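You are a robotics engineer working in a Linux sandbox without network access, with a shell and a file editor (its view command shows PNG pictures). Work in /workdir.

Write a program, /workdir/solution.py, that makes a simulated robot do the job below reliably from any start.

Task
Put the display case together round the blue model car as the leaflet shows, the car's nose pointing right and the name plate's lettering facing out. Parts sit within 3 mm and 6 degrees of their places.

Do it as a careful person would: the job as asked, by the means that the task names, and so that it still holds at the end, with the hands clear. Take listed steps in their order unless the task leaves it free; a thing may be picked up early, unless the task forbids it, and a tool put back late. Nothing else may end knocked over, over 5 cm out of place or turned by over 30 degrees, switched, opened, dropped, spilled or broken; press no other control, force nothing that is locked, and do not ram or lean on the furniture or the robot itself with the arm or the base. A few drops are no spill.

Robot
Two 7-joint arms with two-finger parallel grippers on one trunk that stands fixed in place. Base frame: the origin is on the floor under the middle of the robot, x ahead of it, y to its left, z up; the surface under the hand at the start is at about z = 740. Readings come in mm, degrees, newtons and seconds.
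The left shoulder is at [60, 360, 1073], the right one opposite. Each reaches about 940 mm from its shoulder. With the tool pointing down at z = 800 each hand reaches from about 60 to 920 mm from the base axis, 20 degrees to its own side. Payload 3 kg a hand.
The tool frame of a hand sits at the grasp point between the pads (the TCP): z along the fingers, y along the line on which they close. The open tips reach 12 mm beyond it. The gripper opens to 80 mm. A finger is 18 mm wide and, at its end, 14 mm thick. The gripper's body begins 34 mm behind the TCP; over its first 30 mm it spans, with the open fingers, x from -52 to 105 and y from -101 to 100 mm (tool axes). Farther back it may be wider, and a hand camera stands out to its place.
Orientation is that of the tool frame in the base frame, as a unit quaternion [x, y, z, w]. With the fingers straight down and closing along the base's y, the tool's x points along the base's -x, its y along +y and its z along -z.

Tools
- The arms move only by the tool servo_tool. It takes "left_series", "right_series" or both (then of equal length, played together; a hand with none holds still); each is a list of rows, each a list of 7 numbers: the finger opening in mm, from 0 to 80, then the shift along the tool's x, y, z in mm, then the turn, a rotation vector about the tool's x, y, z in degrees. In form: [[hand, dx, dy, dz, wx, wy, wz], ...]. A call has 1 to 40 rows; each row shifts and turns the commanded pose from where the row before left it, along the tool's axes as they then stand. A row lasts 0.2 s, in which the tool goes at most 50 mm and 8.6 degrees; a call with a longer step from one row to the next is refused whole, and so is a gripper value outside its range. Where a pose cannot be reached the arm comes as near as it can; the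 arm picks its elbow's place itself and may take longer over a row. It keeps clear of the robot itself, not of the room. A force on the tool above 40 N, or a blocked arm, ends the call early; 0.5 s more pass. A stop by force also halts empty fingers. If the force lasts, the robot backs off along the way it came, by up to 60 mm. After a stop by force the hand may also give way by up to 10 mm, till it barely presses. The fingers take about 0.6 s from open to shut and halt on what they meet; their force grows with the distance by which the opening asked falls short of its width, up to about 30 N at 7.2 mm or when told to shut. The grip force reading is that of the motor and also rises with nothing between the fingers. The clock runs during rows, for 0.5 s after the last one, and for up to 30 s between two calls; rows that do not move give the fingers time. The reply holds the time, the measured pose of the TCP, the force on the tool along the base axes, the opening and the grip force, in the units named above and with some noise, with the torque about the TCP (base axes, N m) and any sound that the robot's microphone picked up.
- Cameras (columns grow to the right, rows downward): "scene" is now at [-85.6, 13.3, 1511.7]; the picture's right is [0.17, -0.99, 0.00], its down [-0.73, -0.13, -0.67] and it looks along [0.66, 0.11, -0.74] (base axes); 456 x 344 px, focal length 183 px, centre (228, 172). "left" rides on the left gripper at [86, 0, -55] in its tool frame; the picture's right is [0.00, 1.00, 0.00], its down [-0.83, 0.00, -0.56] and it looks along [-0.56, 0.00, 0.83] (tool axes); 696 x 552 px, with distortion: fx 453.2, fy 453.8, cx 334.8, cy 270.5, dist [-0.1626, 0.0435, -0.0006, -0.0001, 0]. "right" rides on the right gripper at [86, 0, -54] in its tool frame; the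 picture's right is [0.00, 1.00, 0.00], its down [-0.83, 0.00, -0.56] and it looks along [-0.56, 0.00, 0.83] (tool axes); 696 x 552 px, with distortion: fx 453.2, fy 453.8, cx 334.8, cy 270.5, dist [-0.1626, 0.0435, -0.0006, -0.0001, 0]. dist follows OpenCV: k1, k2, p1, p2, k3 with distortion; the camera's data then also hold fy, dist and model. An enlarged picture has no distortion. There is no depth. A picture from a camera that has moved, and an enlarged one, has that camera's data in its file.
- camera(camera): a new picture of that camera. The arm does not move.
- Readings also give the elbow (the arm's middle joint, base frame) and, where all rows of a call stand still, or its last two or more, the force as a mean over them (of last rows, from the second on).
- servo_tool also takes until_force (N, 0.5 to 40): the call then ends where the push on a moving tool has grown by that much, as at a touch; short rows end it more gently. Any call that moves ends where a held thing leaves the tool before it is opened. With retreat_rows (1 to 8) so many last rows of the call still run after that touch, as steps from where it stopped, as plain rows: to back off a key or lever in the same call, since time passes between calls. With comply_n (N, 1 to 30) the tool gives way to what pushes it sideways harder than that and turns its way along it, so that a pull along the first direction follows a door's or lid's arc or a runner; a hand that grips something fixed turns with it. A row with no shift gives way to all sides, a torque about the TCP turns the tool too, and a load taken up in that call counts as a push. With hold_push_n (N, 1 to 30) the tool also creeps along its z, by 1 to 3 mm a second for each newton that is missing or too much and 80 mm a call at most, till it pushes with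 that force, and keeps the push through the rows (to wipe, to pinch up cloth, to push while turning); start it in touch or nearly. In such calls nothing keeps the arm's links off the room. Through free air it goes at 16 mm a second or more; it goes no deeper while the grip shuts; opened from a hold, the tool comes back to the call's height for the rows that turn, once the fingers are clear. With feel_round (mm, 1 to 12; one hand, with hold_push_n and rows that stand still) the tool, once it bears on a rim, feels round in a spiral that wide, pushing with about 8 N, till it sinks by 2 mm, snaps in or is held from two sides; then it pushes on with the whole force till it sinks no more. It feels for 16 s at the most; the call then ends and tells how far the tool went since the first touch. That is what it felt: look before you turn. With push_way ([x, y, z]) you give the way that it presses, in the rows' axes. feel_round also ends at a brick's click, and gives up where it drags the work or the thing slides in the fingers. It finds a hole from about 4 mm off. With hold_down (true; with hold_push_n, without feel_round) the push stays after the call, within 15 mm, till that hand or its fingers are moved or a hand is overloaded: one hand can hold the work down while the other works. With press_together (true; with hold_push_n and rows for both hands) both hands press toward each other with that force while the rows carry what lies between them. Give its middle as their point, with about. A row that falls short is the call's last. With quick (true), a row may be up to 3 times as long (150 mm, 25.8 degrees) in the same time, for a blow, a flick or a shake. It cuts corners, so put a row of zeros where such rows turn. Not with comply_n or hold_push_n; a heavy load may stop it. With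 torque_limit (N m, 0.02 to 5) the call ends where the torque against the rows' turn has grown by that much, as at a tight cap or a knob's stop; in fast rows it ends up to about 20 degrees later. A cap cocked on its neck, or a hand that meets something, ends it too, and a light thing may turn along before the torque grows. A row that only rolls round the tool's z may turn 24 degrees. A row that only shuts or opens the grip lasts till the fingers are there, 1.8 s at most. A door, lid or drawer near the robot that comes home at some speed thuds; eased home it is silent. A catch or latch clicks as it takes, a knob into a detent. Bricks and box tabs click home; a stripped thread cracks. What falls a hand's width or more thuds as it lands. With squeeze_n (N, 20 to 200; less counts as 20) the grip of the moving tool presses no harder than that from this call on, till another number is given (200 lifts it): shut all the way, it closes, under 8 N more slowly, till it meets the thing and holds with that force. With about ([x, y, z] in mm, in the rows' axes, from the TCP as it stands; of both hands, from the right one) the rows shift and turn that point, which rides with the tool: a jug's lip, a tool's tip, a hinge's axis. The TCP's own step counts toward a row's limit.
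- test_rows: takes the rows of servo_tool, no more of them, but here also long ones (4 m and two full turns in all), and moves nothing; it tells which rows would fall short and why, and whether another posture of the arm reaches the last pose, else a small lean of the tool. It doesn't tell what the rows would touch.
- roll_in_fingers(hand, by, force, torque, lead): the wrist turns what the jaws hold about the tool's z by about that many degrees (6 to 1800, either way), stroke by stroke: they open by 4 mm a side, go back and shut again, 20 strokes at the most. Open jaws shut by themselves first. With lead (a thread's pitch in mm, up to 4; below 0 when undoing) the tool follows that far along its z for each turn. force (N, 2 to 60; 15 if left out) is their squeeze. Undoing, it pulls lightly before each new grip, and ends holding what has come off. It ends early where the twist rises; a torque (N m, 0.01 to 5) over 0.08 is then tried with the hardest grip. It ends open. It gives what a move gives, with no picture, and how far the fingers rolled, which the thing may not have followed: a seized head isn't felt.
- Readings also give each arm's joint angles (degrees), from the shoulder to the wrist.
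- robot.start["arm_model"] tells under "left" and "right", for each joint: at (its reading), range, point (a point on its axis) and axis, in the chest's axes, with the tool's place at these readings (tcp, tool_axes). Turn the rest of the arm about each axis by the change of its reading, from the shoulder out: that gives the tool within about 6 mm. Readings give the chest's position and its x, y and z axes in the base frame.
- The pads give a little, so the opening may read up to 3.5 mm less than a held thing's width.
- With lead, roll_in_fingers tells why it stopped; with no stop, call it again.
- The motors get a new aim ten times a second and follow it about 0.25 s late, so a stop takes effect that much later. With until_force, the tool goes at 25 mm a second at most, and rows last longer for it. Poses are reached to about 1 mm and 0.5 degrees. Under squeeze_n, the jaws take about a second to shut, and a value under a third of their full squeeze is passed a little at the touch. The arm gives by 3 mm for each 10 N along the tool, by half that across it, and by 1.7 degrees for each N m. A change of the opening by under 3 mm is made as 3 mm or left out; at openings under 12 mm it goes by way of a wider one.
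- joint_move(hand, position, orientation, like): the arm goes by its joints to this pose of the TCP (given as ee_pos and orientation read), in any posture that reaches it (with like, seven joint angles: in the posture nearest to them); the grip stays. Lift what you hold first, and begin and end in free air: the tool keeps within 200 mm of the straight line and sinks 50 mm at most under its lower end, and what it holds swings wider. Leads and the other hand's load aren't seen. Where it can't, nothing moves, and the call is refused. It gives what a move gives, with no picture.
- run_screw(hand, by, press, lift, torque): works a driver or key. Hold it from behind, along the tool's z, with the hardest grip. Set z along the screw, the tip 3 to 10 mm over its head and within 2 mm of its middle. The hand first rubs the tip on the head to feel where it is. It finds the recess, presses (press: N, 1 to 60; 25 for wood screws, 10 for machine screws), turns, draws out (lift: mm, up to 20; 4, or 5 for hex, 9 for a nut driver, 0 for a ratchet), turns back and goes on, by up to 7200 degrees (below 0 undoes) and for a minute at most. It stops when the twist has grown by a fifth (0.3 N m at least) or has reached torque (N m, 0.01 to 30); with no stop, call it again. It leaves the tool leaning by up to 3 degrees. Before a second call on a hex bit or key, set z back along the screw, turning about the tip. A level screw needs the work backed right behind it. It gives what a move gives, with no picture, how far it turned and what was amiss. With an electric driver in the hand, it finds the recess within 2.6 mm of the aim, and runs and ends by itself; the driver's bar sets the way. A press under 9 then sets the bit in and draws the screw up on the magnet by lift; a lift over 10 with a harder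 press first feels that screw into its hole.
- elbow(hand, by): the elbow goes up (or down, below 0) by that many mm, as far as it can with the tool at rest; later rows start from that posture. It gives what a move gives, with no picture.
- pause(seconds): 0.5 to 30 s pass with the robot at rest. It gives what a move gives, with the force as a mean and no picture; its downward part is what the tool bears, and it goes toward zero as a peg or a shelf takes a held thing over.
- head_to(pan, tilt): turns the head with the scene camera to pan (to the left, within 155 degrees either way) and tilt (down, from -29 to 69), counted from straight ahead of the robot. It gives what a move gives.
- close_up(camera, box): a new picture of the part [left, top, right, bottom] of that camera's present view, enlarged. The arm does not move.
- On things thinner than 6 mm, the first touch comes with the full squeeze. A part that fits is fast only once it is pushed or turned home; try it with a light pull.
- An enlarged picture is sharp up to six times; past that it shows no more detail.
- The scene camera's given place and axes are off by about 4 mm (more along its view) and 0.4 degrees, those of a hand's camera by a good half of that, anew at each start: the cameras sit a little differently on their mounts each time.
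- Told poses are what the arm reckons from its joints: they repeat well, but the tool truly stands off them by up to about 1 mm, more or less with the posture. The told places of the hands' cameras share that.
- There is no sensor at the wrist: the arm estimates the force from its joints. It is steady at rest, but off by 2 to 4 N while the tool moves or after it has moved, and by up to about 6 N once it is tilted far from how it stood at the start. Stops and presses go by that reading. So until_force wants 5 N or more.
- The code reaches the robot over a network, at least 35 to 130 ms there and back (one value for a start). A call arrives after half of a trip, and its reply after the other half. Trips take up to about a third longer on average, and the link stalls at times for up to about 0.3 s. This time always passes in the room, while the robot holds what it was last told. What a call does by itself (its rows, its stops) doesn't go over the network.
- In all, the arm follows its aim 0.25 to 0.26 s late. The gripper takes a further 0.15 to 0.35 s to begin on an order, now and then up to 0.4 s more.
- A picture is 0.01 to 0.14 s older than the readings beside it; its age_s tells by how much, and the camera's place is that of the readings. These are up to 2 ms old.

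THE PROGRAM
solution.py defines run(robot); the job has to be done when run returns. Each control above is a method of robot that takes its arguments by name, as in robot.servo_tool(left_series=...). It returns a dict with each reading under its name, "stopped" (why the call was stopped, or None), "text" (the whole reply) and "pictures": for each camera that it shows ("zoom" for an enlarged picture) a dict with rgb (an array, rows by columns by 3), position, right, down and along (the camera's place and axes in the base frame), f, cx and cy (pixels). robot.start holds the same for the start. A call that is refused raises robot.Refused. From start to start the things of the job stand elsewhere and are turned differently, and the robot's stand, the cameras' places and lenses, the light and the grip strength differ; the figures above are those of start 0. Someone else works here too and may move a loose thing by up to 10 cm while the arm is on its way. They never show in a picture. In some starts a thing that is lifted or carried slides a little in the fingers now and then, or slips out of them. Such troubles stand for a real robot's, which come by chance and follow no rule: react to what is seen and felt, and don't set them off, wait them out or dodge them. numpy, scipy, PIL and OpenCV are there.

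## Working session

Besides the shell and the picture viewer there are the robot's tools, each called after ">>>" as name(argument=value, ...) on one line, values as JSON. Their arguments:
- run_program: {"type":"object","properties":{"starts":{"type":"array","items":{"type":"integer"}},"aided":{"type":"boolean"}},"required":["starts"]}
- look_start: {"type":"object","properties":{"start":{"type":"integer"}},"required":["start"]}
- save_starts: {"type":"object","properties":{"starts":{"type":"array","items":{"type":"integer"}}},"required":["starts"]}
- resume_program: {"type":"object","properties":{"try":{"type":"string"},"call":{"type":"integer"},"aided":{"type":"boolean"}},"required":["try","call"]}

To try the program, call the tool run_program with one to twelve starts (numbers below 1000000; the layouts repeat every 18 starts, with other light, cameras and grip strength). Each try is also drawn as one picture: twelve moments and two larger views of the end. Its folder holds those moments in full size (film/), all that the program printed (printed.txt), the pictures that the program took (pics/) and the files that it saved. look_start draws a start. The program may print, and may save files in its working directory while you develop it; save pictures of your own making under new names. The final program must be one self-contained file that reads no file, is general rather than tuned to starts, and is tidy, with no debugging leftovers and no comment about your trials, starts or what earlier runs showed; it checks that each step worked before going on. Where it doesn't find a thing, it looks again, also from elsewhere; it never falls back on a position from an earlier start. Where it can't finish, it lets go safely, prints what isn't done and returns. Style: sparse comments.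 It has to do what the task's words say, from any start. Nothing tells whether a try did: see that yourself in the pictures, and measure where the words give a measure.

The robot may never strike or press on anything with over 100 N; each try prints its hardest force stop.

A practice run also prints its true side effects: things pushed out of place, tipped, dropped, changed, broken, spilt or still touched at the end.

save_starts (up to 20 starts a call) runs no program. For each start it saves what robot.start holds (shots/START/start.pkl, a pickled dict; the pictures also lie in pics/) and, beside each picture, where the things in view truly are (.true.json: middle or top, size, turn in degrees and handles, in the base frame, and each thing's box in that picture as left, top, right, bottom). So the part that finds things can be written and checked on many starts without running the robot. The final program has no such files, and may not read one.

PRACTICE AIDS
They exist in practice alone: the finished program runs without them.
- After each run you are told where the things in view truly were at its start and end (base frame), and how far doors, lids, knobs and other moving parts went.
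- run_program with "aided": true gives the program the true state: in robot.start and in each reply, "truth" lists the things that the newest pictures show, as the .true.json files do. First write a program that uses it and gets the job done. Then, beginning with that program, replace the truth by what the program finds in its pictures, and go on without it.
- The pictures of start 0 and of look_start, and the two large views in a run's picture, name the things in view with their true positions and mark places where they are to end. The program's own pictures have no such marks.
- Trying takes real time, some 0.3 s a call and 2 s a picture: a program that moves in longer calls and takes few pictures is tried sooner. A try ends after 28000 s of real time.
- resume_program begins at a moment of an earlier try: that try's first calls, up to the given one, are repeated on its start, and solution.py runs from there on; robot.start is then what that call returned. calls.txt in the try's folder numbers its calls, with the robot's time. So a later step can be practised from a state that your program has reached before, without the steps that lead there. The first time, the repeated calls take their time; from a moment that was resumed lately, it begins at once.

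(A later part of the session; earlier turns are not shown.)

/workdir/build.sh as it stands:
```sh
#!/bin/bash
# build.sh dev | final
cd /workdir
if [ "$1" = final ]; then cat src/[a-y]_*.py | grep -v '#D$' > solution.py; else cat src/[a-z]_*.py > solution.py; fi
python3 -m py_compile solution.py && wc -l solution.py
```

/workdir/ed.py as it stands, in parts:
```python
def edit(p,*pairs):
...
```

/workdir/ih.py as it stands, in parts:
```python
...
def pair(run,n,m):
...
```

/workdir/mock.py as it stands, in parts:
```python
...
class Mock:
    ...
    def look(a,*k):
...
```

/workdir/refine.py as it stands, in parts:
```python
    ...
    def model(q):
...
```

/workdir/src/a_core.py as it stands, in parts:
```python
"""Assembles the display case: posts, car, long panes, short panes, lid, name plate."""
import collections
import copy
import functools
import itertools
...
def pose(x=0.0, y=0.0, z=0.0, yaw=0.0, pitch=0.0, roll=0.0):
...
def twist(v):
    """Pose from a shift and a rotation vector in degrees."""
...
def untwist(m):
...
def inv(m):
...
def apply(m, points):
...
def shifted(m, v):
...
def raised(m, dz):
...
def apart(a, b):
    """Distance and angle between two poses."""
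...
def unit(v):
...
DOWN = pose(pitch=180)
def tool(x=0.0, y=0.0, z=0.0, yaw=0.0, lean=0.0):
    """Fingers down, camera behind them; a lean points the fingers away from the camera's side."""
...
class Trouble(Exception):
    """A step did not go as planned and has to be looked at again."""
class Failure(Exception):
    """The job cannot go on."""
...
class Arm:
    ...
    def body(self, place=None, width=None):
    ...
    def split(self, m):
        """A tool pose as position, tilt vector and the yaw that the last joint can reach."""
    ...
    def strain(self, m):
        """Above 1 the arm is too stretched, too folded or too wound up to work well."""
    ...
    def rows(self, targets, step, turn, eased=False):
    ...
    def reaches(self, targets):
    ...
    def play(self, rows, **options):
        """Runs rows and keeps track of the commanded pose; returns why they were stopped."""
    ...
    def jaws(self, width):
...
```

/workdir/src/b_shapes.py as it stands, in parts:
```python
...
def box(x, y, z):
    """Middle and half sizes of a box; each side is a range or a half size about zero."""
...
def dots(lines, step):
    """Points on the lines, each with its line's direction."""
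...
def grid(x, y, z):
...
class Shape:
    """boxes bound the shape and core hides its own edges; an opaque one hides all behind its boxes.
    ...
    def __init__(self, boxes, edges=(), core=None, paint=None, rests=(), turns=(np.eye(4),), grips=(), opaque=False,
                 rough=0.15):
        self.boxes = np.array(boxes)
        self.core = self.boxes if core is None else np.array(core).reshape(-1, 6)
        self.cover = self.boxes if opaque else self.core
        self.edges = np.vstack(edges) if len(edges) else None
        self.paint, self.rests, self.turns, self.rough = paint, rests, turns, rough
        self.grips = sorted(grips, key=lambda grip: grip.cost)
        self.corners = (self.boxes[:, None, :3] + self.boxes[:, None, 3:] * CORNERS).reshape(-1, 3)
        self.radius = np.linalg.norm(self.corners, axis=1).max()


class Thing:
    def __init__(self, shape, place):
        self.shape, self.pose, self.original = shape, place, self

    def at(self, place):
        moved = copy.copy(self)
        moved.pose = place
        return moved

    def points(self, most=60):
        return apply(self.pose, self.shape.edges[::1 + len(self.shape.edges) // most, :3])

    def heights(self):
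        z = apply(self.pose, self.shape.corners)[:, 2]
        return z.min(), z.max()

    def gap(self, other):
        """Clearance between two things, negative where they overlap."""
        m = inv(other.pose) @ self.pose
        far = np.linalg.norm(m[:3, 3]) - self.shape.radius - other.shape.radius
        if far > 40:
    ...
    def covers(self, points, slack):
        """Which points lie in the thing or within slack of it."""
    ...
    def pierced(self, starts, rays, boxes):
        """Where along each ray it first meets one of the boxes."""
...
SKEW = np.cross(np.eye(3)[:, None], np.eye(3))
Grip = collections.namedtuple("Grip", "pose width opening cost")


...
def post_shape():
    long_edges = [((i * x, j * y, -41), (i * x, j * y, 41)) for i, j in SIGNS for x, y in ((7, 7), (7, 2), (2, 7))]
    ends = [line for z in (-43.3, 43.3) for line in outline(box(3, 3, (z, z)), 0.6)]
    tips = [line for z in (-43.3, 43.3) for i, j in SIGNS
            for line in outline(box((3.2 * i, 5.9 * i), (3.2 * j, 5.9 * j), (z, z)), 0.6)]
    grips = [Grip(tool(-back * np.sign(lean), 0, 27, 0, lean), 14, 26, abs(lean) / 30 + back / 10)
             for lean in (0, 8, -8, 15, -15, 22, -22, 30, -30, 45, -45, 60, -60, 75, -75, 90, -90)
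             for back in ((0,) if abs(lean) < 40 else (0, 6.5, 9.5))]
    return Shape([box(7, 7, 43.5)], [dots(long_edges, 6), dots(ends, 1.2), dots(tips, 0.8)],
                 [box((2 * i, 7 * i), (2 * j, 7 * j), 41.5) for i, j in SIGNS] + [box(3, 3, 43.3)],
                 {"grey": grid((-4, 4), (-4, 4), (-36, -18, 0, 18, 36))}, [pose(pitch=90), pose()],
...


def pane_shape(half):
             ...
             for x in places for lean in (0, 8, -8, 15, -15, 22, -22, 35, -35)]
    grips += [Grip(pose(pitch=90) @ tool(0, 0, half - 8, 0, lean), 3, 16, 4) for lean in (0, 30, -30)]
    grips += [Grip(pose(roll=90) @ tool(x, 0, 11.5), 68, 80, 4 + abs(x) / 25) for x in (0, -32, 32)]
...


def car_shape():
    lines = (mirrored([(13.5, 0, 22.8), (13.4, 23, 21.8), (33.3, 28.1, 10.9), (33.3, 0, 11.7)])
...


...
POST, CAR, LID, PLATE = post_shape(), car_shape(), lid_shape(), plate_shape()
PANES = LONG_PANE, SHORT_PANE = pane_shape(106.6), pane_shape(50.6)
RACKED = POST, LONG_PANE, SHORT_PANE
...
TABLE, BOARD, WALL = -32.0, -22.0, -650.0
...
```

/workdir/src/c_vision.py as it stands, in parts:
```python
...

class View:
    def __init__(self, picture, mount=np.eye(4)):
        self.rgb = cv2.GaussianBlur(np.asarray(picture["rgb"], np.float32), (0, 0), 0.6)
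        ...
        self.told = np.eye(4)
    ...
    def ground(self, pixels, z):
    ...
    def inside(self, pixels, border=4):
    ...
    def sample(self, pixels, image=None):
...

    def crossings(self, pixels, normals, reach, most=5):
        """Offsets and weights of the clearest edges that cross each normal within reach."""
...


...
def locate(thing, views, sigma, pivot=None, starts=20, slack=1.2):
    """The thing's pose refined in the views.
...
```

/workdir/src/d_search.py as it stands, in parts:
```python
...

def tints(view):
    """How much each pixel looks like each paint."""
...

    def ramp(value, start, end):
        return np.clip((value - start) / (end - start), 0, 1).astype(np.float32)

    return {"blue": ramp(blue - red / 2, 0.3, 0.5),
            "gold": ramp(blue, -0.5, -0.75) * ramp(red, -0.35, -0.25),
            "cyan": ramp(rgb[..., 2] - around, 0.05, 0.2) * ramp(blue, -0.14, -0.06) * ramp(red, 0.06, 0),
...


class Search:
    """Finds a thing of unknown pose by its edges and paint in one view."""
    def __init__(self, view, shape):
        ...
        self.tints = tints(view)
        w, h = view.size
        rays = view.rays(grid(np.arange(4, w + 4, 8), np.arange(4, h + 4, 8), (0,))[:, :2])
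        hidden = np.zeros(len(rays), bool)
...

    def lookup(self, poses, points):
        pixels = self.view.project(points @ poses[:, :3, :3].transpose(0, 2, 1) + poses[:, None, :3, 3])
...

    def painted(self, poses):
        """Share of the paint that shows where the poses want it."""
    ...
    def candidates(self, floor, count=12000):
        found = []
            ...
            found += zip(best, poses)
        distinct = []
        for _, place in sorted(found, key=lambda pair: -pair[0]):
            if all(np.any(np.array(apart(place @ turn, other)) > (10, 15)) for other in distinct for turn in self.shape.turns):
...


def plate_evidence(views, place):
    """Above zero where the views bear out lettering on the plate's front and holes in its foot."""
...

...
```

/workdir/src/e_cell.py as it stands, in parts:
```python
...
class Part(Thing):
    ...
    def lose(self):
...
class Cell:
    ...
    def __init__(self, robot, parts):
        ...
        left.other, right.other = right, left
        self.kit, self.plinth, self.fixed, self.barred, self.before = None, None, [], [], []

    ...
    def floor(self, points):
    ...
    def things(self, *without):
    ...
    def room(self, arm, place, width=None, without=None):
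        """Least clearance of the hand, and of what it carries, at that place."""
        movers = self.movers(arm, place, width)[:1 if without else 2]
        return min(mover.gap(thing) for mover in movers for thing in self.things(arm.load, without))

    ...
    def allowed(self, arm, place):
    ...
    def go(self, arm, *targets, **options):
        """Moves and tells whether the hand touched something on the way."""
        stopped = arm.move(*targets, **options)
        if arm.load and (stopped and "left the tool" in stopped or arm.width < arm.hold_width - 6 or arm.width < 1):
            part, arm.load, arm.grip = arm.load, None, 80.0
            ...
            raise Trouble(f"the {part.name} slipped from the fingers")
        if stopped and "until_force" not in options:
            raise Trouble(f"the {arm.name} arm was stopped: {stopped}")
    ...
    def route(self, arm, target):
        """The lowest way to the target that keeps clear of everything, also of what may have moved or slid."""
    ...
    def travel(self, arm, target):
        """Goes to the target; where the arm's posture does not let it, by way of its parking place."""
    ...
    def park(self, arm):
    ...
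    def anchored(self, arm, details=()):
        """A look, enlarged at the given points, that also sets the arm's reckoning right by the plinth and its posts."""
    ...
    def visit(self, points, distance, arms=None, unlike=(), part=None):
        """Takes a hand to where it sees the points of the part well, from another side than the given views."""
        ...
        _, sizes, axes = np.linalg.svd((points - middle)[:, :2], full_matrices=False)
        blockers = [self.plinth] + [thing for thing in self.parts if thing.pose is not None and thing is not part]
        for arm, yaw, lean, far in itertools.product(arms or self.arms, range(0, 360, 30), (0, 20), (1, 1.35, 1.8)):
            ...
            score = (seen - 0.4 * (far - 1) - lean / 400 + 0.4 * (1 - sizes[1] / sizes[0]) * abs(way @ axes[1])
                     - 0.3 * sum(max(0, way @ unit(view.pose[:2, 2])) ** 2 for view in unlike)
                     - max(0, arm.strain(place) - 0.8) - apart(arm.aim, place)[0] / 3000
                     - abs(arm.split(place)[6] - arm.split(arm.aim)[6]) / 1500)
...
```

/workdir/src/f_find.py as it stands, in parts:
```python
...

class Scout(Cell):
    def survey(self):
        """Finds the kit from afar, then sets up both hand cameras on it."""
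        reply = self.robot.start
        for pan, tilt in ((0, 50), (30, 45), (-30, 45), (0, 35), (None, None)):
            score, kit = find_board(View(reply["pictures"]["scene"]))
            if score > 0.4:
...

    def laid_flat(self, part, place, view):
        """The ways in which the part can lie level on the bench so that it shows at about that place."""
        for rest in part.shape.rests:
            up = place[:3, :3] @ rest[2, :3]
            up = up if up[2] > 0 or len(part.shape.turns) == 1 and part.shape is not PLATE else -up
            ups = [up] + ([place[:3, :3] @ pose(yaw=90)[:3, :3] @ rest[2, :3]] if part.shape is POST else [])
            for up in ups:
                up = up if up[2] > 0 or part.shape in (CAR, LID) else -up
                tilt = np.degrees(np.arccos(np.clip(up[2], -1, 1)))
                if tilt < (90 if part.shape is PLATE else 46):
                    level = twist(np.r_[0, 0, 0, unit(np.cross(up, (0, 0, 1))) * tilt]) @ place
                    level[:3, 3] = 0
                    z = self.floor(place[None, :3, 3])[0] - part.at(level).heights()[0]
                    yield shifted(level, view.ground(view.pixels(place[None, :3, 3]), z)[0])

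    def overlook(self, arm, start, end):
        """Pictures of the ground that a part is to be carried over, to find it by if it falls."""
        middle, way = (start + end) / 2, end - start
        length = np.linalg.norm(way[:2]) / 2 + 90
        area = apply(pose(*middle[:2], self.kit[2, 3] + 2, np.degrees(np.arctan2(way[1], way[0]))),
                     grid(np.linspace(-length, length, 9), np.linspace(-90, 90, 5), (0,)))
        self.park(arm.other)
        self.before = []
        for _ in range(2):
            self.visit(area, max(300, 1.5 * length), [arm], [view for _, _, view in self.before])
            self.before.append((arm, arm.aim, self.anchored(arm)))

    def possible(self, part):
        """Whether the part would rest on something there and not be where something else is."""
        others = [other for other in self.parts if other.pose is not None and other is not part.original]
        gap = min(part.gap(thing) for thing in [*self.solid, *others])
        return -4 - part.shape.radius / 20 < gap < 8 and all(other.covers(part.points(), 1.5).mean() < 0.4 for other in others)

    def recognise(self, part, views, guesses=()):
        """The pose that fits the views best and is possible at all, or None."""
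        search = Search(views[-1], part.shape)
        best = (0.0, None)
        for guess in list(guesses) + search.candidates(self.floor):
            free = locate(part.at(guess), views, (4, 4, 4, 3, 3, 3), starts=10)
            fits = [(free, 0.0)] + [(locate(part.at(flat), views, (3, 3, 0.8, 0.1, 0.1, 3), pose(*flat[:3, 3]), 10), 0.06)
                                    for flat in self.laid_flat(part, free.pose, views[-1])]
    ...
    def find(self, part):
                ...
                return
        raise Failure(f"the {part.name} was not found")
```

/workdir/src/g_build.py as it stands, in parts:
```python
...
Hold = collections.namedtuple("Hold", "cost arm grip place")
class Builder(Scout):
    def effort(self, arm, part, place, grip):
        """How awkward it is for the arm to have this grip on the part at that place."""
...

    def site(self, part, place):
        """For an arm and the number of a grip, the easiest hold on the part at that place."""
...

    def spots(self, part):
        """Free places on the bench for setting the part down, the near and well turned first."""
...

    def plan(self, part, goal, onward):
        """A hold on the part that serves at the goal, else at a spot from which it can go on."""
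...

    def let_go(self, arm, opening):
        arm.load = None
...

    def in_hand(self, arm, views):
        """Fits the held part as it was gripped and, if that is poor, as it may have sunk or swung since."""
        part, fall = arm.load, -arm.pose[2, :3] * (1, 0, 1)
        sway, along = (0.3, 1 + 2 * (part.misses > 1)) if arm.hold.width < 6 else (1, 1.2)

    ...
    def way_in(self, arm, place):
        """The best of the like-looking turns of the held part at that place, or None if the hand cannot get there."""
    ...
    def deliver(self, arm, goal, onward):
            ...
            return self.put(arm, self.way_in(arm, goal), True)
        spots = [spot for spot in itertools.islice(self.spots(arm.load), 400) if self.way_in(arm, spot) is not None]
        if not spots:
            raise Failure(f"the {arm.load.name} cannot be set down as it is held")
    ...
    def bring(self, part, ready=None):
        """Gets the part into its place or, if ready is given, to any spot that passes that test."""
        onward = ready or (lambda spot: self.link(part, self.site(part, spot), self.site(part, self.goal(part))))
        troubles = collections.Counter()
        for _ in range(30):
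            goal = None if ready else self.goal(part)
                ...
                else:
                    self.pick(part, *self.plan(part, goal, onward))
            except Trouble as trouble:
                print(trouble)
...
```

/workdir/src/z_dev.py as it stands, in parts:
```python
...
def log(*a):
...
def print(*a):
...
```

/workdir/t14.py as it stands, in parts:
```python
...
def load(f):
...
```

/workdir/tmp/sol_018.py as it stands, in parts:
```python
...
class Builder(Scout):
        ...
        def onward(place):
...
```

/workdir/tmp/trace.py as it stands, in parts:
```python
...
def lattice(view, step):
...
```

View /workdir/tmp/m.png

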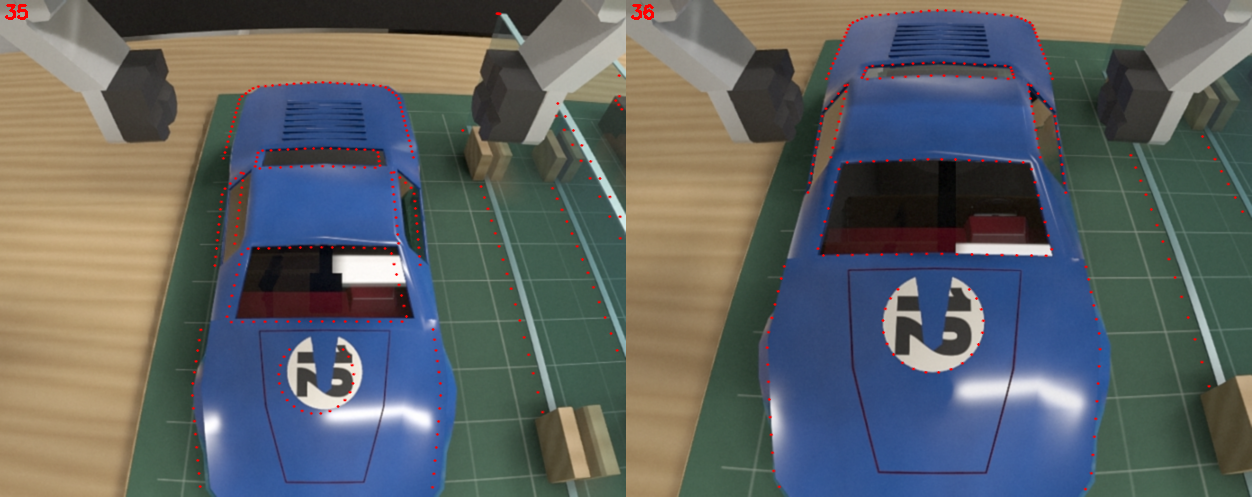

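```bash
cd /workdir; cp -r src tmp/src_031; cat ed.py; cat > tmp/e1.py <<'E'
import sys; sys.path.insert(0,'/workdir')
from ed import edit
edit('b_shapes.py',
('''Grip = collections.namedtuple("Grip", "pose width opening cost")
''','''# A grip is the tool's pose in the part's frame. The part turns by skew about the tool's x as the
# fingers shut, and the tips feel up to sink deeper for the ground.
Grip = collections.namedtuple("Grip", "pose width opening cost skew sink", defaults=(0, 0))
'''),
('''        self.radius = np.linalg.norm(self.corners, axis=1).max()
''','''        self.radius = np.linalg.norm(self.corners, axis=1).max()
        self.fallen = self

    def skin(self, count):
        """Points spread over the faces of the main box, each with its normal times its share of the area."""
        middle, half = self.boxes[0].reshape(2, 3)
        areas, faces = 4 * half.prod() / half, []
        counts = np.ceil(2 * half / np.sqrt(areas.sum() / count)).astype(int)
        for axis, side in itertools.product(range(3), (-1, 1)):
            spans = [np.linspace(-1, 1, 2 * n + 1)[1::2] for n in counts]
            spans[axis] = [side]
            points = grid(*spans) * half + middle
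            faces.append(np.c_[points, np.tile(np.eye(3)[axis] * side * areas[axis] / len(points), (len(points), 1))])
        return np.vstack(faces)

    def levelled(self, place):
        """The nearest attitudes to that of the place in which the shape can rest on level ground."""
        ups = {tuple(np.round(turn[:3, :3] @ rest[2, :3])) for rest in self.rests for turn in self.turns}
        for up in sorted((place[:3, :3] @ up for up in ups), key=lambda up: -up[2])[:2]:
            if up[2] > 0.5:
                tilt = np.degrees(np.arccos(min(up[2], 1)))
                yield twist(np.r_[0, 0, 0, unit(np.cross(up, (0, 0, 1))) * tilt]) @ shifted(place, -place[:3, 3])
'''),
('''    def points(self, most=60):''','''    def model(self, place):
        """The thing at that place, with the edges that show there."""
        moved = self.at(place)
        moved.shape = self.shape if place[2, 2] ** 2 > 0.99 else self.shape.fallen
        return moved

    def points(self, most=60):'''),
(('''    grips = [Grip(tool(-back * np.sign(lean), 0, 27''','''    return Shape([box(7, 7, 43.5)]'''),
'''    grips = [Grip(tool(0, 0, 27, 0, lean), 14, 26, abs(lean) / 30) for lean in (0, 8, -8, 15, -15, 22, -22, 30, -30)]
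    grips += [Grip(tool(-back * side, 0, z, 0, lean * side), 14, opening, lean / 30 + back / 10 + 8 - opening / 3.25)
              for z, leans in ((27, (45, 60, 75, 90, 115)), (3, (60, 90, 115))) for lean in leans for side in (1, -1)
              for back in (0, 6.5, 9.5) for opening in (26, 20)]
'''),
(('''    grips += [Grip(pose(pitch=90) @ tool(0, 0, half - 8''','''def car_shape'''),
'''    grips += [Grip(pose(x, 0, 22, roll=skew) @ tool(lean=lean), 3, 14 + 0.7 * abs(skew), 1.5 + abs(x) / 25 + abs(skew) / 8, -skew)
              for x in places for lean in (0, 22, -22) for skew in (14, -14, 28, -28)]
    grips += [Grip(pose(pitch=90) @ tool(0, 0, half - 8, 0, lean), 3, 16, 4) for lean in (0, 30, -30, 55, -55)]
    grips += [Grip(pose(roll=90 + roll) @ pose(x, pitch=-lean) @ tool(z=back), 68 * np.cos(np.radians(roll)), opening,
                   20 - opening / 5 + abs(abs(x) - 35) / 30 + abs(roll) / 5 + abs(lean) / 15, 0, 6)
              for x in (0, 35, -35, 65, -65, 95, -95) if abs(x) < half for opening in (80, 75) for roll in (0, 8, -8, 16, -16)
              for lean, back in ((0, 13), (25, 8), (-25, 8), (50, 6), (-50, 6))]
    shape = Shape([box(half, 1.5, 34)], [dots(long_edges, half / 14), dots(tips, 0.4)],
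                  [box(half - 1.8, 1.9, (32.4 * s, 33.4 * s)) for s in (-1, 1)],
                  {"cyan": grid(np.linspace(6 - half, half - 6, 10), (0,), (-33.7, 33.7))}, [pose(roll=90), pose()],
                  [pose(), pose(yaw=180), pose(roll=180), pose(pitch=180)], grips)
    shape.fallen = copy.copy(shape)
    ends = [((x, 0, -30), (x, 0, 30)) for x in (-half, half)]
    shape.fallen.edges, shape.fallen.rough = np.vstack([dots(long_edges, half / 10), dots(ends, 3)]), 0.6
    return shape


'''))
edit('c_vision.py',
('''    def crossings(self''','''    def lattice(self, step):
        return np.stack(np.meshgrid(*(np.arange(step / 2, n, step) - 0.5 for n in self.size)), -1)

    def enlarged(self, image, how=cv2.INTER_LINEAR):
        return cv2.resize(image.astype(np.float32), tuple(self.size.tolist()), interpolation=how)

    def depths(self, things, step=2):
        """For each pixel, how far off the nearest of the things is."""
        pixels = self.lattice(step)
        rays, depth = self.rays(pixels), np.full(pixels.size // 2, FAR)
        for thing in things:
            for boxes in thing.shape.boxes[:, None]:
                depth = np.minimum(depth, thing.pierced(self.pose[:3, 3], rays, boxes))
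        return self.enlarged(depth.reshape(pixels.shape[:2]), cv2.INTER_NEAREST)

    def since(self, earlier, z):
        """A view of only what differs from an earlier one from the same place, of things at about height z."""
        earlier, view = copy.copy(earlier), copy.copy(self)
        earlier.pose = self.pose @ inv(self.told) @ earlier.told
        pixels = self.lattice(8)
        rays = self.rays(pixels)
        points = self.pose[:3, 3] + rays * (z - self.pose[2, 3]) / np.minimum(rays[:, 2:], -0.3)
        flow = self.enlarged(earlier.pixels(points).reshape(pixels.shape) - pixels)
        old, new = np.log(earlier.sample(self.lattice(1) + flow) + 12), np.log(self.rgb + 12)
        gain = np.median(new - old)
        old, new = (np.minimum(image, np.log(255) + min(gain, 0)).astype(np.float32) for image in (old + gain, new))
        view.ratio = new - np.clip(new, cv2.erode(old, None), cv2.dilate(old, None))
        view.rgb = np.clip(128 + 300 * view.ratio, 0, 255)
        return view

    def crossings(self'''),
('''class View:
''','''FAR = 1e4


class View:
'''),
('''vision


FAR''','''vision

FAR'''))
edit('d_search.py',
('''def tints(view):''','''def ramp(value, start, end):
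    return np.clip((value - start) / (end - start), 0, 1).astype(np.float32)


def tints(view):'''),
('''
    def ramp(value, start, end):
        return np.clip((value - start) / (end - start), 0, 1).astype(np.float32)

    return {"blue"''','''    return {"blue"'''),
(('''        w, h = view.size
        rays = view.rays''','''    def lookup'''),'''        self.open = view.depths(view.hands, 8) == FAR

'''),
(('''        distinct = []
''','''def plate_evidence'''),'''        return distinct([place for _, place in sorted(found, key=lambda pair: -pair[0])], self.shape)[:6]


class Trace:
    """Finds a thing by covering what has changed in several views with its silhouette.

    old is the thing where it was before; other things that have moved are left out of account.
    """

    def __init__(self, views, old, moved, solid, floor):
        self.views, self.shape, self.floor, self.rng = views, old.shape, floor, np.random.default_rng(0)
        self.signs, self.depths = [], [view.depths(solid) for view in views]
        for view in views:
            hue, light = np.ptp(view.ratio, axis=2), abs(view.ratio).max(2)
            new, same = np.maximum(ramp(hue, 0.03, 0.07), ramp(light, 0.3, 0.5)), ramp(light, 0.06, 0.02)
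            was, masked = (cv2.blur(1.0 * (view.depths(things) < FAR), (5, 5)) for things in ([old], moved + view.hands))
            self.signs.append(np.where(was > 0.99, same - 0.1 * new, (new - same) * (was < 0.01)) * (masked < 0.01))
        self.guesses = self.candidates(old.pose)
        self.best = self.score(np.array(self.guesses[:1]), 80, 1.5)[0]

    def score(self, poses, count, blur):
        """The area in the pictures that speaks for each pose, less that which speaks against it."""
        faces = self.shape.skin(count)
        points = faces[:, :3] @ poses[:, :3, :3].transpose(0, 2, 1) + poses[:, None, :3, 3]
        normals = faces[:, 3:] @ poses[:, :3, :3].transpose(0, 2, 1)
        above = points[..., 2] - self.floor(points.reshape(-1, 3)).reshape(points.shape[:2])
        unlikely = np.maximum(-above - 2, 0).mean(1) / 2 + np.maximum(above.min(1) - 30, 0) / 200
        total = -unlikely * abs(faces[:, 3:]).sum()
        for view, signs, depth in zip(self.views, self.signs, self.depths):
            rays, pixels = points - view.pose[:3, 3], view.pixels(points)
            area = np.maximum(-(normals * rays).sum(2), 0) * view.focal.prod() / np.maximum(rays @ view.pose[:3, 2], 50) ** 3
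            area *= view.inside(pixels) & (np.linalg.norm(rays, axis=2) < view.sample(pixels, depth) + 6)
            total += (area * view.sample(pixels, cv2.GaussianBlur(signs, (0, 0), blur))).sum(1)
        return total

    def support(self, place):
        return np.clip(self.score(place[None], 80, 1.5)[0] / self.best, -1, 1)

    def seeds(self, view, signs, count):
        """Poses that put a point of the shape, resting or tilted, on a changed pixel."""
        v, u = np.nonzero(cv2.blur(signs, (5, 5)) > 0.5)
        if not len(u):
            return []
        heights = self.floor(view.pose[None, :3, 3]) - 10 + 90 * self.rng.random((count, 1)) ** 2
        points = view.ground(np.c_[u, v][self.rng.integers(len(u), size=count)], heights)
        turns = (Rotation.from_rotvec(self.rng.random((count, 1)) * (0, 0, 2 * np.pi))
                 * Rotation.from_rotvec(self.rng.standard_normal((count, 3)) * self.rng.random((count, 1)) ** 2))
        poses = np.array(self.shape.rests)[self.rng.integers(len(self.shape.rests), size=count)]
        poses[:, :3, :3] = turns.as_matrix() @ poses[:, :3, :3]
        inner = self.rng.uniform(-0.6, 0.6, (count, 3, 1)) * self.shape.boxes[0, 3:, None]
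        poses[:, :3, 3] = points - (poses[:, :3, :3] @ inner)[..., 0]
        return list(poses)

    def shaken(self, poses, size):
        out, n, half = poses.copy(), len(poses), self.shape.boxes[0, 3:]
        steps = size * self.rng.standard_normal((n, 6)) * self.rng.random((n, 1)) * (self.rng.random((n, 6)) < 0.6)
        out[:, :3, :3] = poses[:, :3, :3] @ Rotation.from_rotvec(steps[:, 3:] / np.sqrt(half @ half - half ** 2)).as_matrix()
        out[:, :3, 3] += steps[:, :3]
        return out

    def candidates(self, old):
        poses = np.array(sum(map(self.seeds, self.views, self.signs, itertools.repeat(4000)), [old]))
        poses = poses[np.argsort(-self.score(poses, 15, 6))[:200]]
        for left in np.linspace(1, 0, 24):
            tries = self.shaken(poses.repeat(1200 // len(poses), 0), 2 * 8 ** left).reshape(len(poses), -1, 4, 4)
            tries[:, 0] = poses
            scores = self.score(tries.reshape(-1, 4, 4), 25 if left > 0.5 else 80, 1.5 * 4 ** left).reshape(len(poses), -1)
            order = np.argsort(-scores.max(1))[:int(12 * 16 ** left)]
            poses = tries[order, scores.argmax(1)[order]]
        return distinct(poses, self.shape)[:4]


def distinct(places, shape):
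    kept = []
    for place in places:
        if all(np.any(np.array(apart(place @ turn, other)) > (10, 15)) for other in kept for turn in shape.turns):
            kept.append(place)
    return kept


'''))
edit('e_cell.py',
('''self.kit, self.plinth, self.fixed, self.barred, self.before = None, None, [], [], []''',
 '''self.kit, self.plinth, self.fixed, self.barred = None, None, [], []'''),
('''        return min(mover.gap(thing) for mover in movers for thing in self.things(arm.load, without))''',
 '''        things = self.things(arm.load, without) + [arm.other.body()] * bool(arm.other.load)
        return min(mover.gap(thing) for mover in movers for thing in things)'''),
(('''        if arm.load and (stopped and "left the tool"''','''        if stopped and "until_force" not in options'''),
'''        for hand in self.arms:
            if hand.load and (stopped and "left the tool" in stopped or hand.width < max(hand.hold_width - 6, 1)):
                part, hand.load, hand.grip = hand.load, None, 80.0
                part.lose()
                raise Trouble(f"the {part.name} slipped from the fingers")
'''),
('''                     - 0.3 * sum(max(0, way @ unit(view.pose[:2, 2])) ** 2 for view in unlike)
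''','''                     - sum(0.3 * max(0, alike) ** 2 + 0.5 * (alike > 0.8) for alike in others @ way)
'''),
('''        blockers = [self.plinth] + [thing for thing''','''        others = unit(np.reshape([view.pose[:2, 2] for view in unlike], (-1, 2)))
        blockers = [self.plinth] + [thing for thing'''))
edit('f_find.py',
('''class Scout(Cell):
''','''class Scout(Cell):
    def __init__(self, robot, parts):
        super().__init__(robot, parts)
        self.before, self.were = [], {}

'''),
(('''    def laid_flat''','''        raise Failure(f"the {part.name} was not found")'''),
'''    def laid_flat(self, part, place, view):
        """The ways in which the part can lie level on the bench so that it shows at about that place."""
        for level in part.shape.levelled(place):
            z = self.floor(place[None, :3, 3])[0] - part.at(level).heights()[0]
            yield shifted(level, view.ground(view.pixels(place[None, :3, 3]), z)[0])

    def overlook(self, arm, start, end):
        """Pictures of the ground that a part is to be carried over, to find it by if it falls."""
        self.park(arm.other)
        self.before, self.were = [], {part: part.pose for part in self.parts}
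        for share in (0.7, 0.35, 0.1):
            area = start + share * (end - start) + grid(np.linspace(-100, 100, 7), np.linspace(-100, 100, 7), (0,))
            area[:, 2] = self.floor(area) + 3
            with contextlib.suppress(Trouble):
                self.visit(area, 310, [arm], [view for _, _, view in self.before])
                self.before.append((arm, arm.aim, self.anchored(arm)))

    def trace(self, part):
        """What has changed in those pictures, if the part was in them; else None."""
        old = self.were.get(part)
        if old is None or not any(view.inside(view.pixels(old[:3, 3])) for _, _, view in self.before):
            return None
        views = []
        for arm, place, earlier in self.before:
            with contextlib.suppress(Trouble):
                self.park(arm.other)
                self.travel(arm, place)
                views.append(self.anchored(arm).since(earlier, self.kit[2, 3] - 10))
        others = [other for other in self.parts if other is not part]
        moved = [other.at(place) for other in others for place in (other.pose, self.were[other])
                 if place is not None and other.pose is not self.were[other]]
        solid = [self.plinth, self.holders] + [other for other in others if other.pose is not None and other.shape.opaque]
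        trace = Trace(views, part.at(old), moved, solid, self.floor)
        log("trace", part.name, trace.best, untwist(inv(self.kit) @ trace.guesses[0]))  #D
        return trace if trace.best > 400 else None

    def misfit(self, part):
        """How far the part is from its place, in mm; two degrees count as one mm."""
        goal = self.goal(part)
        return min(np.max(np.array(apart(part.pose @ turn, goal)) / (1, 2)) for turn in part.shape.turns)

    def possible(self, part):
        """Whether the part would rest on something there and not be where something else is."""
        others = [other for other in self.parts if other.pose is not None and other is not part.original]
        gap = min(part.gap(thing) for thing in [*self.solid, *others])
        return self.misfit(part) < 2.5 or (
            gap > -4 - part.shape.radius / 20 and min(gap, part.gap(self.holders)) < 8
            and apply(inv(self.kit), part.pose[:3, 3])[0] < 290
            and all(other.covers(part.points(), 1.5).mean() < 0.4 for other in others))

    def recognise(self, part, views, guesses=(), trace=None):
        """The pose that fits the views best and is possible at all, or None."""
        search = Search(views[-1], part.shape)
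        best = (0.0, None)
        for guess in list(guesses) + search.candidates(self.floor):
            free = locate(part.model(guess), views, (4, 4, 4, 3, 3, 3), starts=10)
            fits = [(free, 0.0)] + [(locate(part.model(flat), views, (3, 3, 0.8, 0.1, 0.1, 3), pose(*flat[:3, 3]), 10), 0.06)
                                    for flat in self.laid_flat(part, free.pose, views[-1])]
            for fit, bonus in fits:
                paint = search.painted(fit.pose[None])[0]
                backing = trace.support(fit.pose) if trace else paint
                score = fit.match + 0.3 * backing + bonus
                shown = backing > 0.5 if trace and part.shape in PANES else fit.matches[-1] > 0.4 and min(paint, backing) > 0.2
                if fit.count > 25 and shown and score > best[0] and self.possible(part.at(fit.pose)):
                    best = (score, fit.pose)
                    note = (fit.matches, paint, backing, bonus)  #D
        log("recognise", part.name, *((note, untwist(inv(self.kit) @ best[1])) if best[0] else ()))  #D
        return best[1] if best[0] > 0.6 else None

    def confirm(self, part, guesses, far, trace=None):
        """Looks closely at where the part seems to be, and takes its pose if it is there."""
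        close = []
        for _ in range(3):
            arm = self.visit(part.at(guesses[0]).points(), max(190, 2 * part.shape.radius), unlike=close + far * (not trace), part=part)
            close.append(self.anchored(arm))
            place = self.recognise(part, far + close if trace and part.shape in PANES else (far + close)[-2:], guesses, trace)
            if place is None and not trace:
                break
            guesses = guesses if place is None else [place]
            if place is None or trace and len(close) < 2:
                continue
            if part.shape is PLATE:
                ways = [place @ turn for turn in LONG_PANE.turns]
                evidence = np.array([plate_evidence(close, way) for way in ways])
                place = ways[evidence.argmax()]
                log("evidence", evidence)  #D
                if np.diff(np.sort(evidence))[-1] < 1:
                    continue
            part.pose = place
            return True
        return False

    def find(self, part):
        """Looks for what has changed, then where the part was last, then over the whole bench."""
        trace = self.trace(part)
        with contextlib.suppress(Trouble):
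            rolls = (0, 30, 60) if part.shape is POST else (0,)
            if trace and self.confirm(part, [guess @ pose(yaw=roll) for guess in trace.guesses for roll in rolls],
                                      trace.views * (part.shape in PANES), trace):
                return
        last = apply(inv(self.kit), part.last[:3, 3]) if part.last is not None else part.home[:3, 3]
        tiles = sorted(grid((-110, 70), np.arange(-500, 501, 200), (0,)), key=lambda p: np.linalg.norm(p - last))
        guesses, far = [self.were[part]] if self.were.get(part) is not None else [], []
        for i, (x, y, _) in enumerate([last, last] + tiles + tiles):
            area = apply(self.kit, grid(x + np.linspace(-110, 110, 5), y + np.linspace(-110, 110, 5), (BOARD,)))
            with contextlib.suppress(Trouble):
                far = [self.anchored(self.visit(area, 340, unlike=far if i == 1 or i > 13 else ()))]
                place = self.recognise(part, far, guesses)
                if place is not None and self.confirm(part, [place], far):
                    return
'''))
edit('a_core.py',('import collections\n','import collections\nimport contextlib\n'))
edit('b_shapes.py',('self.paint, self.rests, self.turns, self.rough = paint, rests, turns, rough','self.paint, self.rests, self.turns, self.opaque, self.rough = paint, rests, turns, opaque, rough'))
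E
python3 tmp/e1.py; python3 - <<'E'
import pickle,numpy as np
s=pickle.load(open('/workdir/shots/0/start.pkl','rb'))
for a in ('left','right'): print(np.round(s['arm_model'][a]['range']).tolist())
E
```

```text
def edit(p,*pairs):
    p='/workdir/src/'+p; s=open(p).read()
    for a,b in pairs:
        if isinstance(a,tuple):
            i=s.index(a[0]); j=s.index(a[1],i) if a[1] else len(s); s=s[:i]+b+s[j:]
        else:
            assert a in s,(p,a); s=s.replace(a,b)
    open(p,'w').write(s)
[[-164.0, 164.0], [-99.0, 99.0], [-164.0, 164.0], [6.0, 174.0], [-164.0, 164.0], [-33.0, 179.0], [-209.0, 119.0]]
[[-164.0, 164.0], [-99.0, 99.0], [-164.0, 164.0], [6.0, 174.0], [-164.0, 164.0], [-33.0, 179.0], [-209.0, 119.0]]
```

```bash
cd /workdir; cat > tmp/e2.py <<'E'
import sys; sys.path.insert(0,'/workdir')
from ed import edit
edit('b_shapes.py',
('''    grips += [Grip(pose(roll=90 + roll) @ pose(x, pitch=-lean) @ tool(z=back), 68 * np.cos(np.radians(roll)), opening,''',
 '''    grips += [Grip(pose(roll=90 + roll) @ pose(x, pitch=-lean) @ tool(z=back - 0.59 * abs(roll)), 68 - abs(roll) / 6, opening,'''))
edit('g_build.py',
(('''    def site(self, part, place):''','''    def spots(self'''),
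'''    def site(self, part, place, holding=True):
        """For an arm and the number of a grip, the easiest hold on the part at that place."""
        @functools.lru_cache(None)
        def hold(arm, number):
            grip = part.shape.grips[number]
            grip = grip._replace(pose=grip.pose @ pose(roll=grip.skew * holding))
            return min((Hold(self.effort(arm, part, place @ turn, grip), arm, grip, place @ turn)
                        for turn in part.shape.turns), key=lambda h: h.cost)
        return hold

    def link(self, part, start, end):
        """The cheapest hold at the start that also serves at the end, or None."""
        best, least = None, np.inf
        for (number, grip), arm in itertools.product(enumerate(part.shape.grips), self.arms):
            if grip.cost < least and grip.cost + start(arm, number).cost < least:
                cost = grip.cost + start(arm, number).cost + end(arm, number).cost
                if cost < least:
                    best, least = start(arm, number), cost
        return best

    def exchange(self, part, arm, grip, ends):
        """The other hand's best hold on the part in this hand, with the part's place in this tool's frame."""
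        best = Hold(np.inf, arm.other, None, None)
        giver = [arm.body(np.eye(4), width) for width in (grip.width, grip.opening)]
        for number, other in enumerate(part.shape.grips):
            cost = other.cost < 2.5 and min(end(arm.other, number).cost + 5 * i for i, end in enumerate(ends)) + other.cost
            for turn in part.shape.turns * (cost is not False and cost < best.cost):
                at = inv(grip.pose) @ turn @ other.pose
                if -0.8 < at[2, 2] < 0.3:
                    gap = min(arm.body(at @ pose(z=-back), other.opening + 14).gap(hand) for back in (0, 30, 60) for hand in giver)
                    if gap > 5 and cost + 30 / gap + abs(at[2, 2]) < best.cost:
                        best = Hold(cost + 30 / gap + abs(at[2, 2]), arm.other, other, inv(grip.pose) @ turn)
        return best

'''),
(('''    def plan(self''','''    def let_go'''),
'''    def ends(self, part):
        return [self.site(part, self.goal(part)), self.site(part, self.kit @ part.home)]

    def plan(self, part, goal, onward):
        """A hold on the part that serves at the goal, else for a hand-over or at a spot from which it can go on."""
        start = self.site(part, part.pose, False)
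        hold = goal is not None and self.link(part, start, self.site(part, goal))
        if hold:
            return hold, goal
        if not self.link(part, start, start):
            return None
        if goal is not None and part.shape in RACKED:
            ends = self.ends(part)
            hold = self.link(part, start, lambda arm, number: self.exchange(part, arm, part.shape.grips[number], ends))
            if hold:
                return hold, goal
        for spot in itertools.islice(self.spots(part), 400):
            hold = self.link(part, start, self.site(part, spot))
            if hold and onward(spot):
                return hold, spot
        return None

    def seize(self, part, hold, play, tilt):
        """Takes the hand in from behind the grip, looking twice on the way, and shuts it.

        Returns the part's pose in the tool's frame.
        """
        arm, grip, place, views = hold.arm, hold.grip, hold.place, []
        model = part.at(place) if arm.other.load else part.model(place)
        for back, sigma in ((24, (play, play, play / 2 + 0.7, tilt, tilt, play / 2)), (0, (1, 1, 1, min(tilt, 1.5), min(tilt, 1.5), 1))):
            views.append(self.look(arm) if views else self.anchored(arm))
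            fit = locate(model.at(place), views, sigma, pose(*place[:3, 3]), slack=0.3)
            log("pick", part.name, arm.name, fit.count, fit.matches, fit.x[:6])  #D
            if fit.matches[-1] >= 0.42 and np.all(np.array(apart(fit.pose, hold.place)) < (5 + play, 7 + tilt)):
                place = fit.pose
            elif model.shape is part.shape:
                self.go(arm, arm.aim @ pose(z=-40))
                raise Trouble(f"the {part.name} is not where it was")
            arm.grip = min(80, grip.opening + 14 * bool(back))
            target = place @ grip.pose @ pose(z=-back)
            if back:
                self.go(arm, target, step=15)
        near = target @ pose(z=-20)
        if self.go(arm, near, near, near, target @ pose(z=grip.sink), step=4, until_force=8):
            log("touch", untwist(inv(target) @ arm.pose))  #D
            if apply(inv(target), arm.pose[:3, 3])[2] < (-6 if part.shape is CAR else -4):
                self.go(arm, arm.aim @ pose(z=-50), step=15)
                for other in self.parts:
                    if other.shape in (CAR, LID, PLATE) and not other.seated and other is not arm.other.load:
                        other.lose()
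                raise Trouble(f"the fingers met something at the {part.name}")
            self.go(arm, raised(arm.pose, 0.7))
        arm.jaws(0)
        log("grip", arm.width, untwist(inv(target) @ arm.pose))  #D
        if abs(arm.width + 0.7 - grip.width) > (1.6 if grip.width < 6 else 4.5):
            self.let_go(arm, grip.opening)
            raise Trouble(f"the grip on the {part.name} failed")
        x, _, z = apply(inv(target), arm.pose[:3, 3])
        return inv(grip.pose @ pose(x, 0, z + abs(grip.skew) / 4, roll=grip.skew))

    @staticmethod
    def take(part, hold, held):
        arm = hold.arm
        arm.load, arm.held, arm.hold, arm.hold_width = part, held, hold.grip, arm.width
        part.seated = False

    def pick(self, part, hold, destination):
        arm, grip = hold.arm, hold.grip
        log("plan", part.name, arm.name, hold.cost, grip.cost, arm.split(hold.place @ grip.pose), untwist(inv(grip.pose) @ DOWN))  #D
        part.pose, arm.grip = hold.place, 80.0
        racked = abs(part.pose[2, 2]) > 0.99 and part.gap(self.holders) < -2
        self.overlook(arm, part.pose[:3, 3], destination[:3, 3])
        self.travel(arm, part.pose @ grip.pose @ pose(45 * (racked and part.shape is LONG_PANE), 0, -60))
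        try:
            self.take(part, hold, self.seize(part, hold, 1.5 if racked else 3, 0.3 if abs(part.pose[2, :3]).max() > 0.9999 else 1.5))
        except Trouble:
            self.barred += [(arm, part.pose @ grip.pose)] * (grip.cost > 1.5)
            part.lose()
            raise
        part.doubts = int(part.shape in RACKED and not racked)
        self.go(arm, raised(arm.aim, 30 + part.entry * (self.misfit(part) < 8)), step=10)

    def meetings(self, arm, at):
        """Places in the air for this tool, with the other at the given pose in its frame; the easiest first."""
        z, y = -unit(at[:3, 2] + (0, 0, 1)), arm.side * unit(at[:3, 2] - (0, 0, 1))
        frame = pose(*at[:3, 3] / 2)
        frame[:3, :3] = np.transpose([np.cross(y, z), y, z])
        options = []
        for x, yaw, pitch, roll in itertools.product((440, 520, 600), (0, -30, 30), (0, -20, 20), (0, -20, 20)):
            place = pose(x, 0, self.kit[2, 3] + 200, yaw, pitch, roll) @ inv(frame)
            pairs = (arm, place), (arm.other, place @ at), (arm.other, place @ at @ pose(z=-120))
            if all(self.allowed(a, m) and m[2, 2] < -0.2 for a, m in pairs) and self.room(arm, place) > 30:
                options.append((max(a.strain(m) for a, m in pairs) + (abs(yaw) + abs(pitch) + abs(roll)) / 300, place))
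        return [place for _, place in sorted(options, key=lambda option: option[0])]

    def hand_over(self, arm, hold):
        """Passes the held part to the other hand in the air."""
        part, taker, at = arm.load, hold.arm, hold.place @ hold.grip.pose
        self.park(taker)
        for place in self.meetings(arm, at)[:8]:
            self.travel(arm, place)
            way = [place @ at @ pose(z=-back) for back in (120, 60, 0)]
            log("meeting", arm.name, arm.split(place), taker.split(way[-1]), arm.joints, taker.body(way[-1]).gap(arm.body()))  #D
            taker.grip = hold.grip.opening + 14
            if taker.reaches(self.route(taker, way[0]) + way[1:]):
                break
            self.barred.append((arm, place))
        else:
            raise Trouble(f"the hands could not meet to pass the {part.name}")
        self.anchored(arm)
        self.travel(taker, way[0])
        self.go(taker, way[1], step=15)
        try:
            held = self.seize(part, hold._replace(place=arm.pose @ hold.place), 4, 3)
        except Trouble:
            self.barred.append((arm, place))
            self.go(taker, way[0], step=15)
            raise
        arm.load = None
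        self.take(part, hold, held)
        self.let_go(arm, arm.hold.opening)
        self.go(arm, arm.aim @ pose(z=-60))
        self.park(arm)

    def nudges(self, part):
        """Ways along which the part can slide, with how it would lie then; those that leave it freest first."""
        others = [thing for thing in self.things(part) if thing is not self.bench]
        tight, options = np.minimum([part.gap(thing) for thing in others], 0) - 2, []
        for yaw in range(0, 360, 30):
            for length in range(10, 130, 10):
                shift = apply(pose(yaw=yaw), (length, 0, 0))
                end = part.at(shifted(part.pose, shift))
                if np.any([end.gap(thing) for thing in others] < tight) or end.pose[0, 3] < self.kit[0, 3] - 160:
                    break
                end.pose = shifted(next(part.shape.levelled(part.pose), pose()), end.pose[:3, 3])
                end.pose = raised(end.pose, self.floor(end.pose[None, :3, 3])[0] - end.heights()[0])
                options += [(sum(min(end.gap(thing), 30) for thing in others) - length / 10, shift, end)] * (length > 15)
        return [option[1:] for option in sorted(options, key=lambda option: -option[0])]

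    def nudge(self, part):
        """Draws a part that no grip fits toward the open with the shut fingertips."""
        for (shift, end), lean, aside, yaw, arm in itertools.product(self.nudges(part), (0, 25), (0, 5), range(0, 360, 30), self.arms):
            above = part.pose[:3, 3] + aside * unit(shift) + (0, 0, 200)
            spot = above - (0, 0, min(part.pierced(above, np.array([0, 0, -1.0]), part.shape.boxes), 200))
            start = pose(*spot + (0, 0, lean / 6), yaw, -lean) @ tool(z=12)
            last = shifted(start, shift + (0, 0, end.heights()[1] - spot[2]))
            way = [raised(start, 40), start, shifted(start, shift / 2), last, raised(last, 40)]
            if all(self.allowed(arm, m) and arm.strain(m) < 0.9 and self.room(arm, m, 0, part) > 1 for m in way):
                break
        else:
            raise Failure(f"no way to take hold of the {part.name}")
        log("nudge", part.name, arm.name, shift, arm.split(start))  #D
        arm.grip = 80.0
        self.overlook(arm, spot, spot + shift)
        arm.jaws(0)
        self.travel(arm, way[0])
        if self.go(arm, raised(start, -8), step=3, until_force=6):
            arm.play(arm.rows([shifted(arm.aim, shift)], 4, 3), hold_push_n=5)
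            arm.aim = arm.pose
        log("nudged", arm.pose[:3, 3] - start[:3, 3], arm.force)  #D
        self.go(arm, raised(arm.aim, 50), step=15)
        arm.jaws(80)
        part.pose = end.pose
        part.lose()

'''),
(('''    def misfit''','''    def in_hand'''),''),
('''(0.3, 1 + 2 * (part.misses > 1)) if''','''(0.3, 1 + bool(part.doubts) + (part.misses > 1)) if'''),
('''        spots = [spot for spot in itertools.islice(self.spots(arm.load), 400) if self.way_in(arm, spot) is not None]
''','''        if goal is not None and arm.load.shape in RACKED:
            home, grip = self.way_in(arm, self.kit @ arm.load.home), arm.hold._replace(pose=inv(arm.held))
            hold = self.exchange(arm.load, arm, grip, self.ends(arm.load))
            if hold.grip and (home is None or grip.cost > 2.5):
                return self.hand_over(arm, hold)
        spots = [spot for spot in itertools.islice(self.spots(arm.load), 400) if self.way_in(arm, spot) is not None]
'''),
('''                    self.pick(part, *self.plan(part, goal, onward))
''','''                    plan = self.plan(part, goal, onward)
                    self.pick(part, *plan) if plan else self.nudge(part)
'''),
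('''        troubles = collections.Counter()
''','''        troubles, self.barred = collections.Counter(), []
'''),
('''self.link(part, self.site(part, spot), self.site(part, self.goal(part))))''','''self.link(part, self.site(part, spot, False), self.site(part, self.goal(part))))'''),
)
E
python3 tmp/e2.py; ./build.sh dev; cat t18.py | head -40; timeout 500 python3 mock.py 0 2 9 16
```

```text
1852 solution.py
from lib import *
import json
class R: pass
def cell_of(n):
    r=R(); r.start=pickle.load(open(f'shots/{n}/start.pkl','rb')); c=Builder(r,kit_parts())
    for a in c.arms: c.set_up(a)
    d=json.load(open(glob.glob(f'shots/{n}/pics/*scene.true.json')[0])); d=d if isinstance(d,list) else d['things']
    g=lambda s:[t for t in d if s in t['name']][0]
    c.lay_out(pose(*g('plinth')['centre'][:2],772))
    for p in c.parts:
        if p.shape in (POST,LONG_PANE,SHORT_PANE): p.pose=c.kit@p.home
        else:
            t=g({'car':'model car','lid':'lid'}.get(p.name,p.name)); p.pose=pose(*t['centre'],t['yaw'],0,-90 if t['tilt']>45 else 0)
            if 0<t['tilt']<45: p.pose=twist([*t['centre'],t['tilt']*(1 if p.shape is CAR else -1),0,0])@pose(yaw=t['yaw'])
    return c
def show(c,p,hold,spot):
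    v=hold.arm.split(hold.place@hold.grip.pose); lean=np.linalg.norm(v[3:6])
    return f"{hold.arm.name[0].upper()}{v[6]:.0f}"+(f"/{lean:.0f}" if lean>1 else '')+('e' if hold.grip.width==76 else '')+(' via(%.0f,%.0f,%.0f)'%(*(spot[:2,3]-c.kit[:2,3]),heading(spot)) if spot is not None else '')
def step(c,p,G,onward):
    h=c.plan(p,G,onward); a=h.arm; a.load,a.held,a.hold=p,inv(h.grip.pose),h.grip; got=[]
    c.put=lambda arm,place,final: got.append((place,final))
    c.deliver(a,G,onward); a.load=None; p.pose=got[0][0]
    return show(c,p,h,None if got[0][1] else p.pose),got[0][1]
if __name__=='__main__':
  for n in map(int,sys.argv[1:]):
    c=cell_of(n); t0=time.time(); out=[]; plate=c.parts[-1]
    onward=functools.partial(c.handy,plate)
    try:
        if not onward(plate.pose): out.append('pre '+step(c,plate,None,onward)[0])
        for p in c.parts:
            G=c.kit@p.goal
            for _ in range(3):
                o,f=step(c,p,G,lambda s:c.link(p,c.site(p,s),c.site(p,G))); out.append(o)
                if f: break
    except Failure as e: out.append(str(e))
    print(n,c.kit[:2,3],'%.0fs'%(time.time()-t0),' | '.join(out),flush=True)
0 [507. 115.] cpu 18 sim 577 elbow 168 True plate:L-0 via(-160,80,-90) post:L-90 post:L-90 post:L-90 post:L0 car:R180 pane:L0 pane:R0 pane:L-0 pane:L0 lid:L-48 plate:R-0/23e
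2 [657. 115.] cpu 16 sim 596 elbow 162 True plate:L81e via(-160,160,-90) post:L0/22 post:L0/22 post:L0/30 post:L0/22 car:R67/13 pane:L0 pane:R0/8 pane:L0/15 pane:L0/15 lid:L80 plate:L0/30e
9 [457.  15.] cpu 18 sim 591 elbow 173 True plate:R38 via(-160,120,-90) post:L-90 post:L-90 post:R90 post:R0 car:R-66/5 pane:R-0 pane:R0 pane:L0 pane:L-0 lid:L-85/5 plate:R-0/23e
16 [507. 115.] cpu 17 sim 608 elbow 155 True plate:R-5/15e via(-160,0,-90) post:L-90 post:L-90 post:L-90 post:L0 car:R85/5 pane:L0 pane:R0 pane:L-0 pane:L0 lid:L80/4 plate:R-0/30e
```

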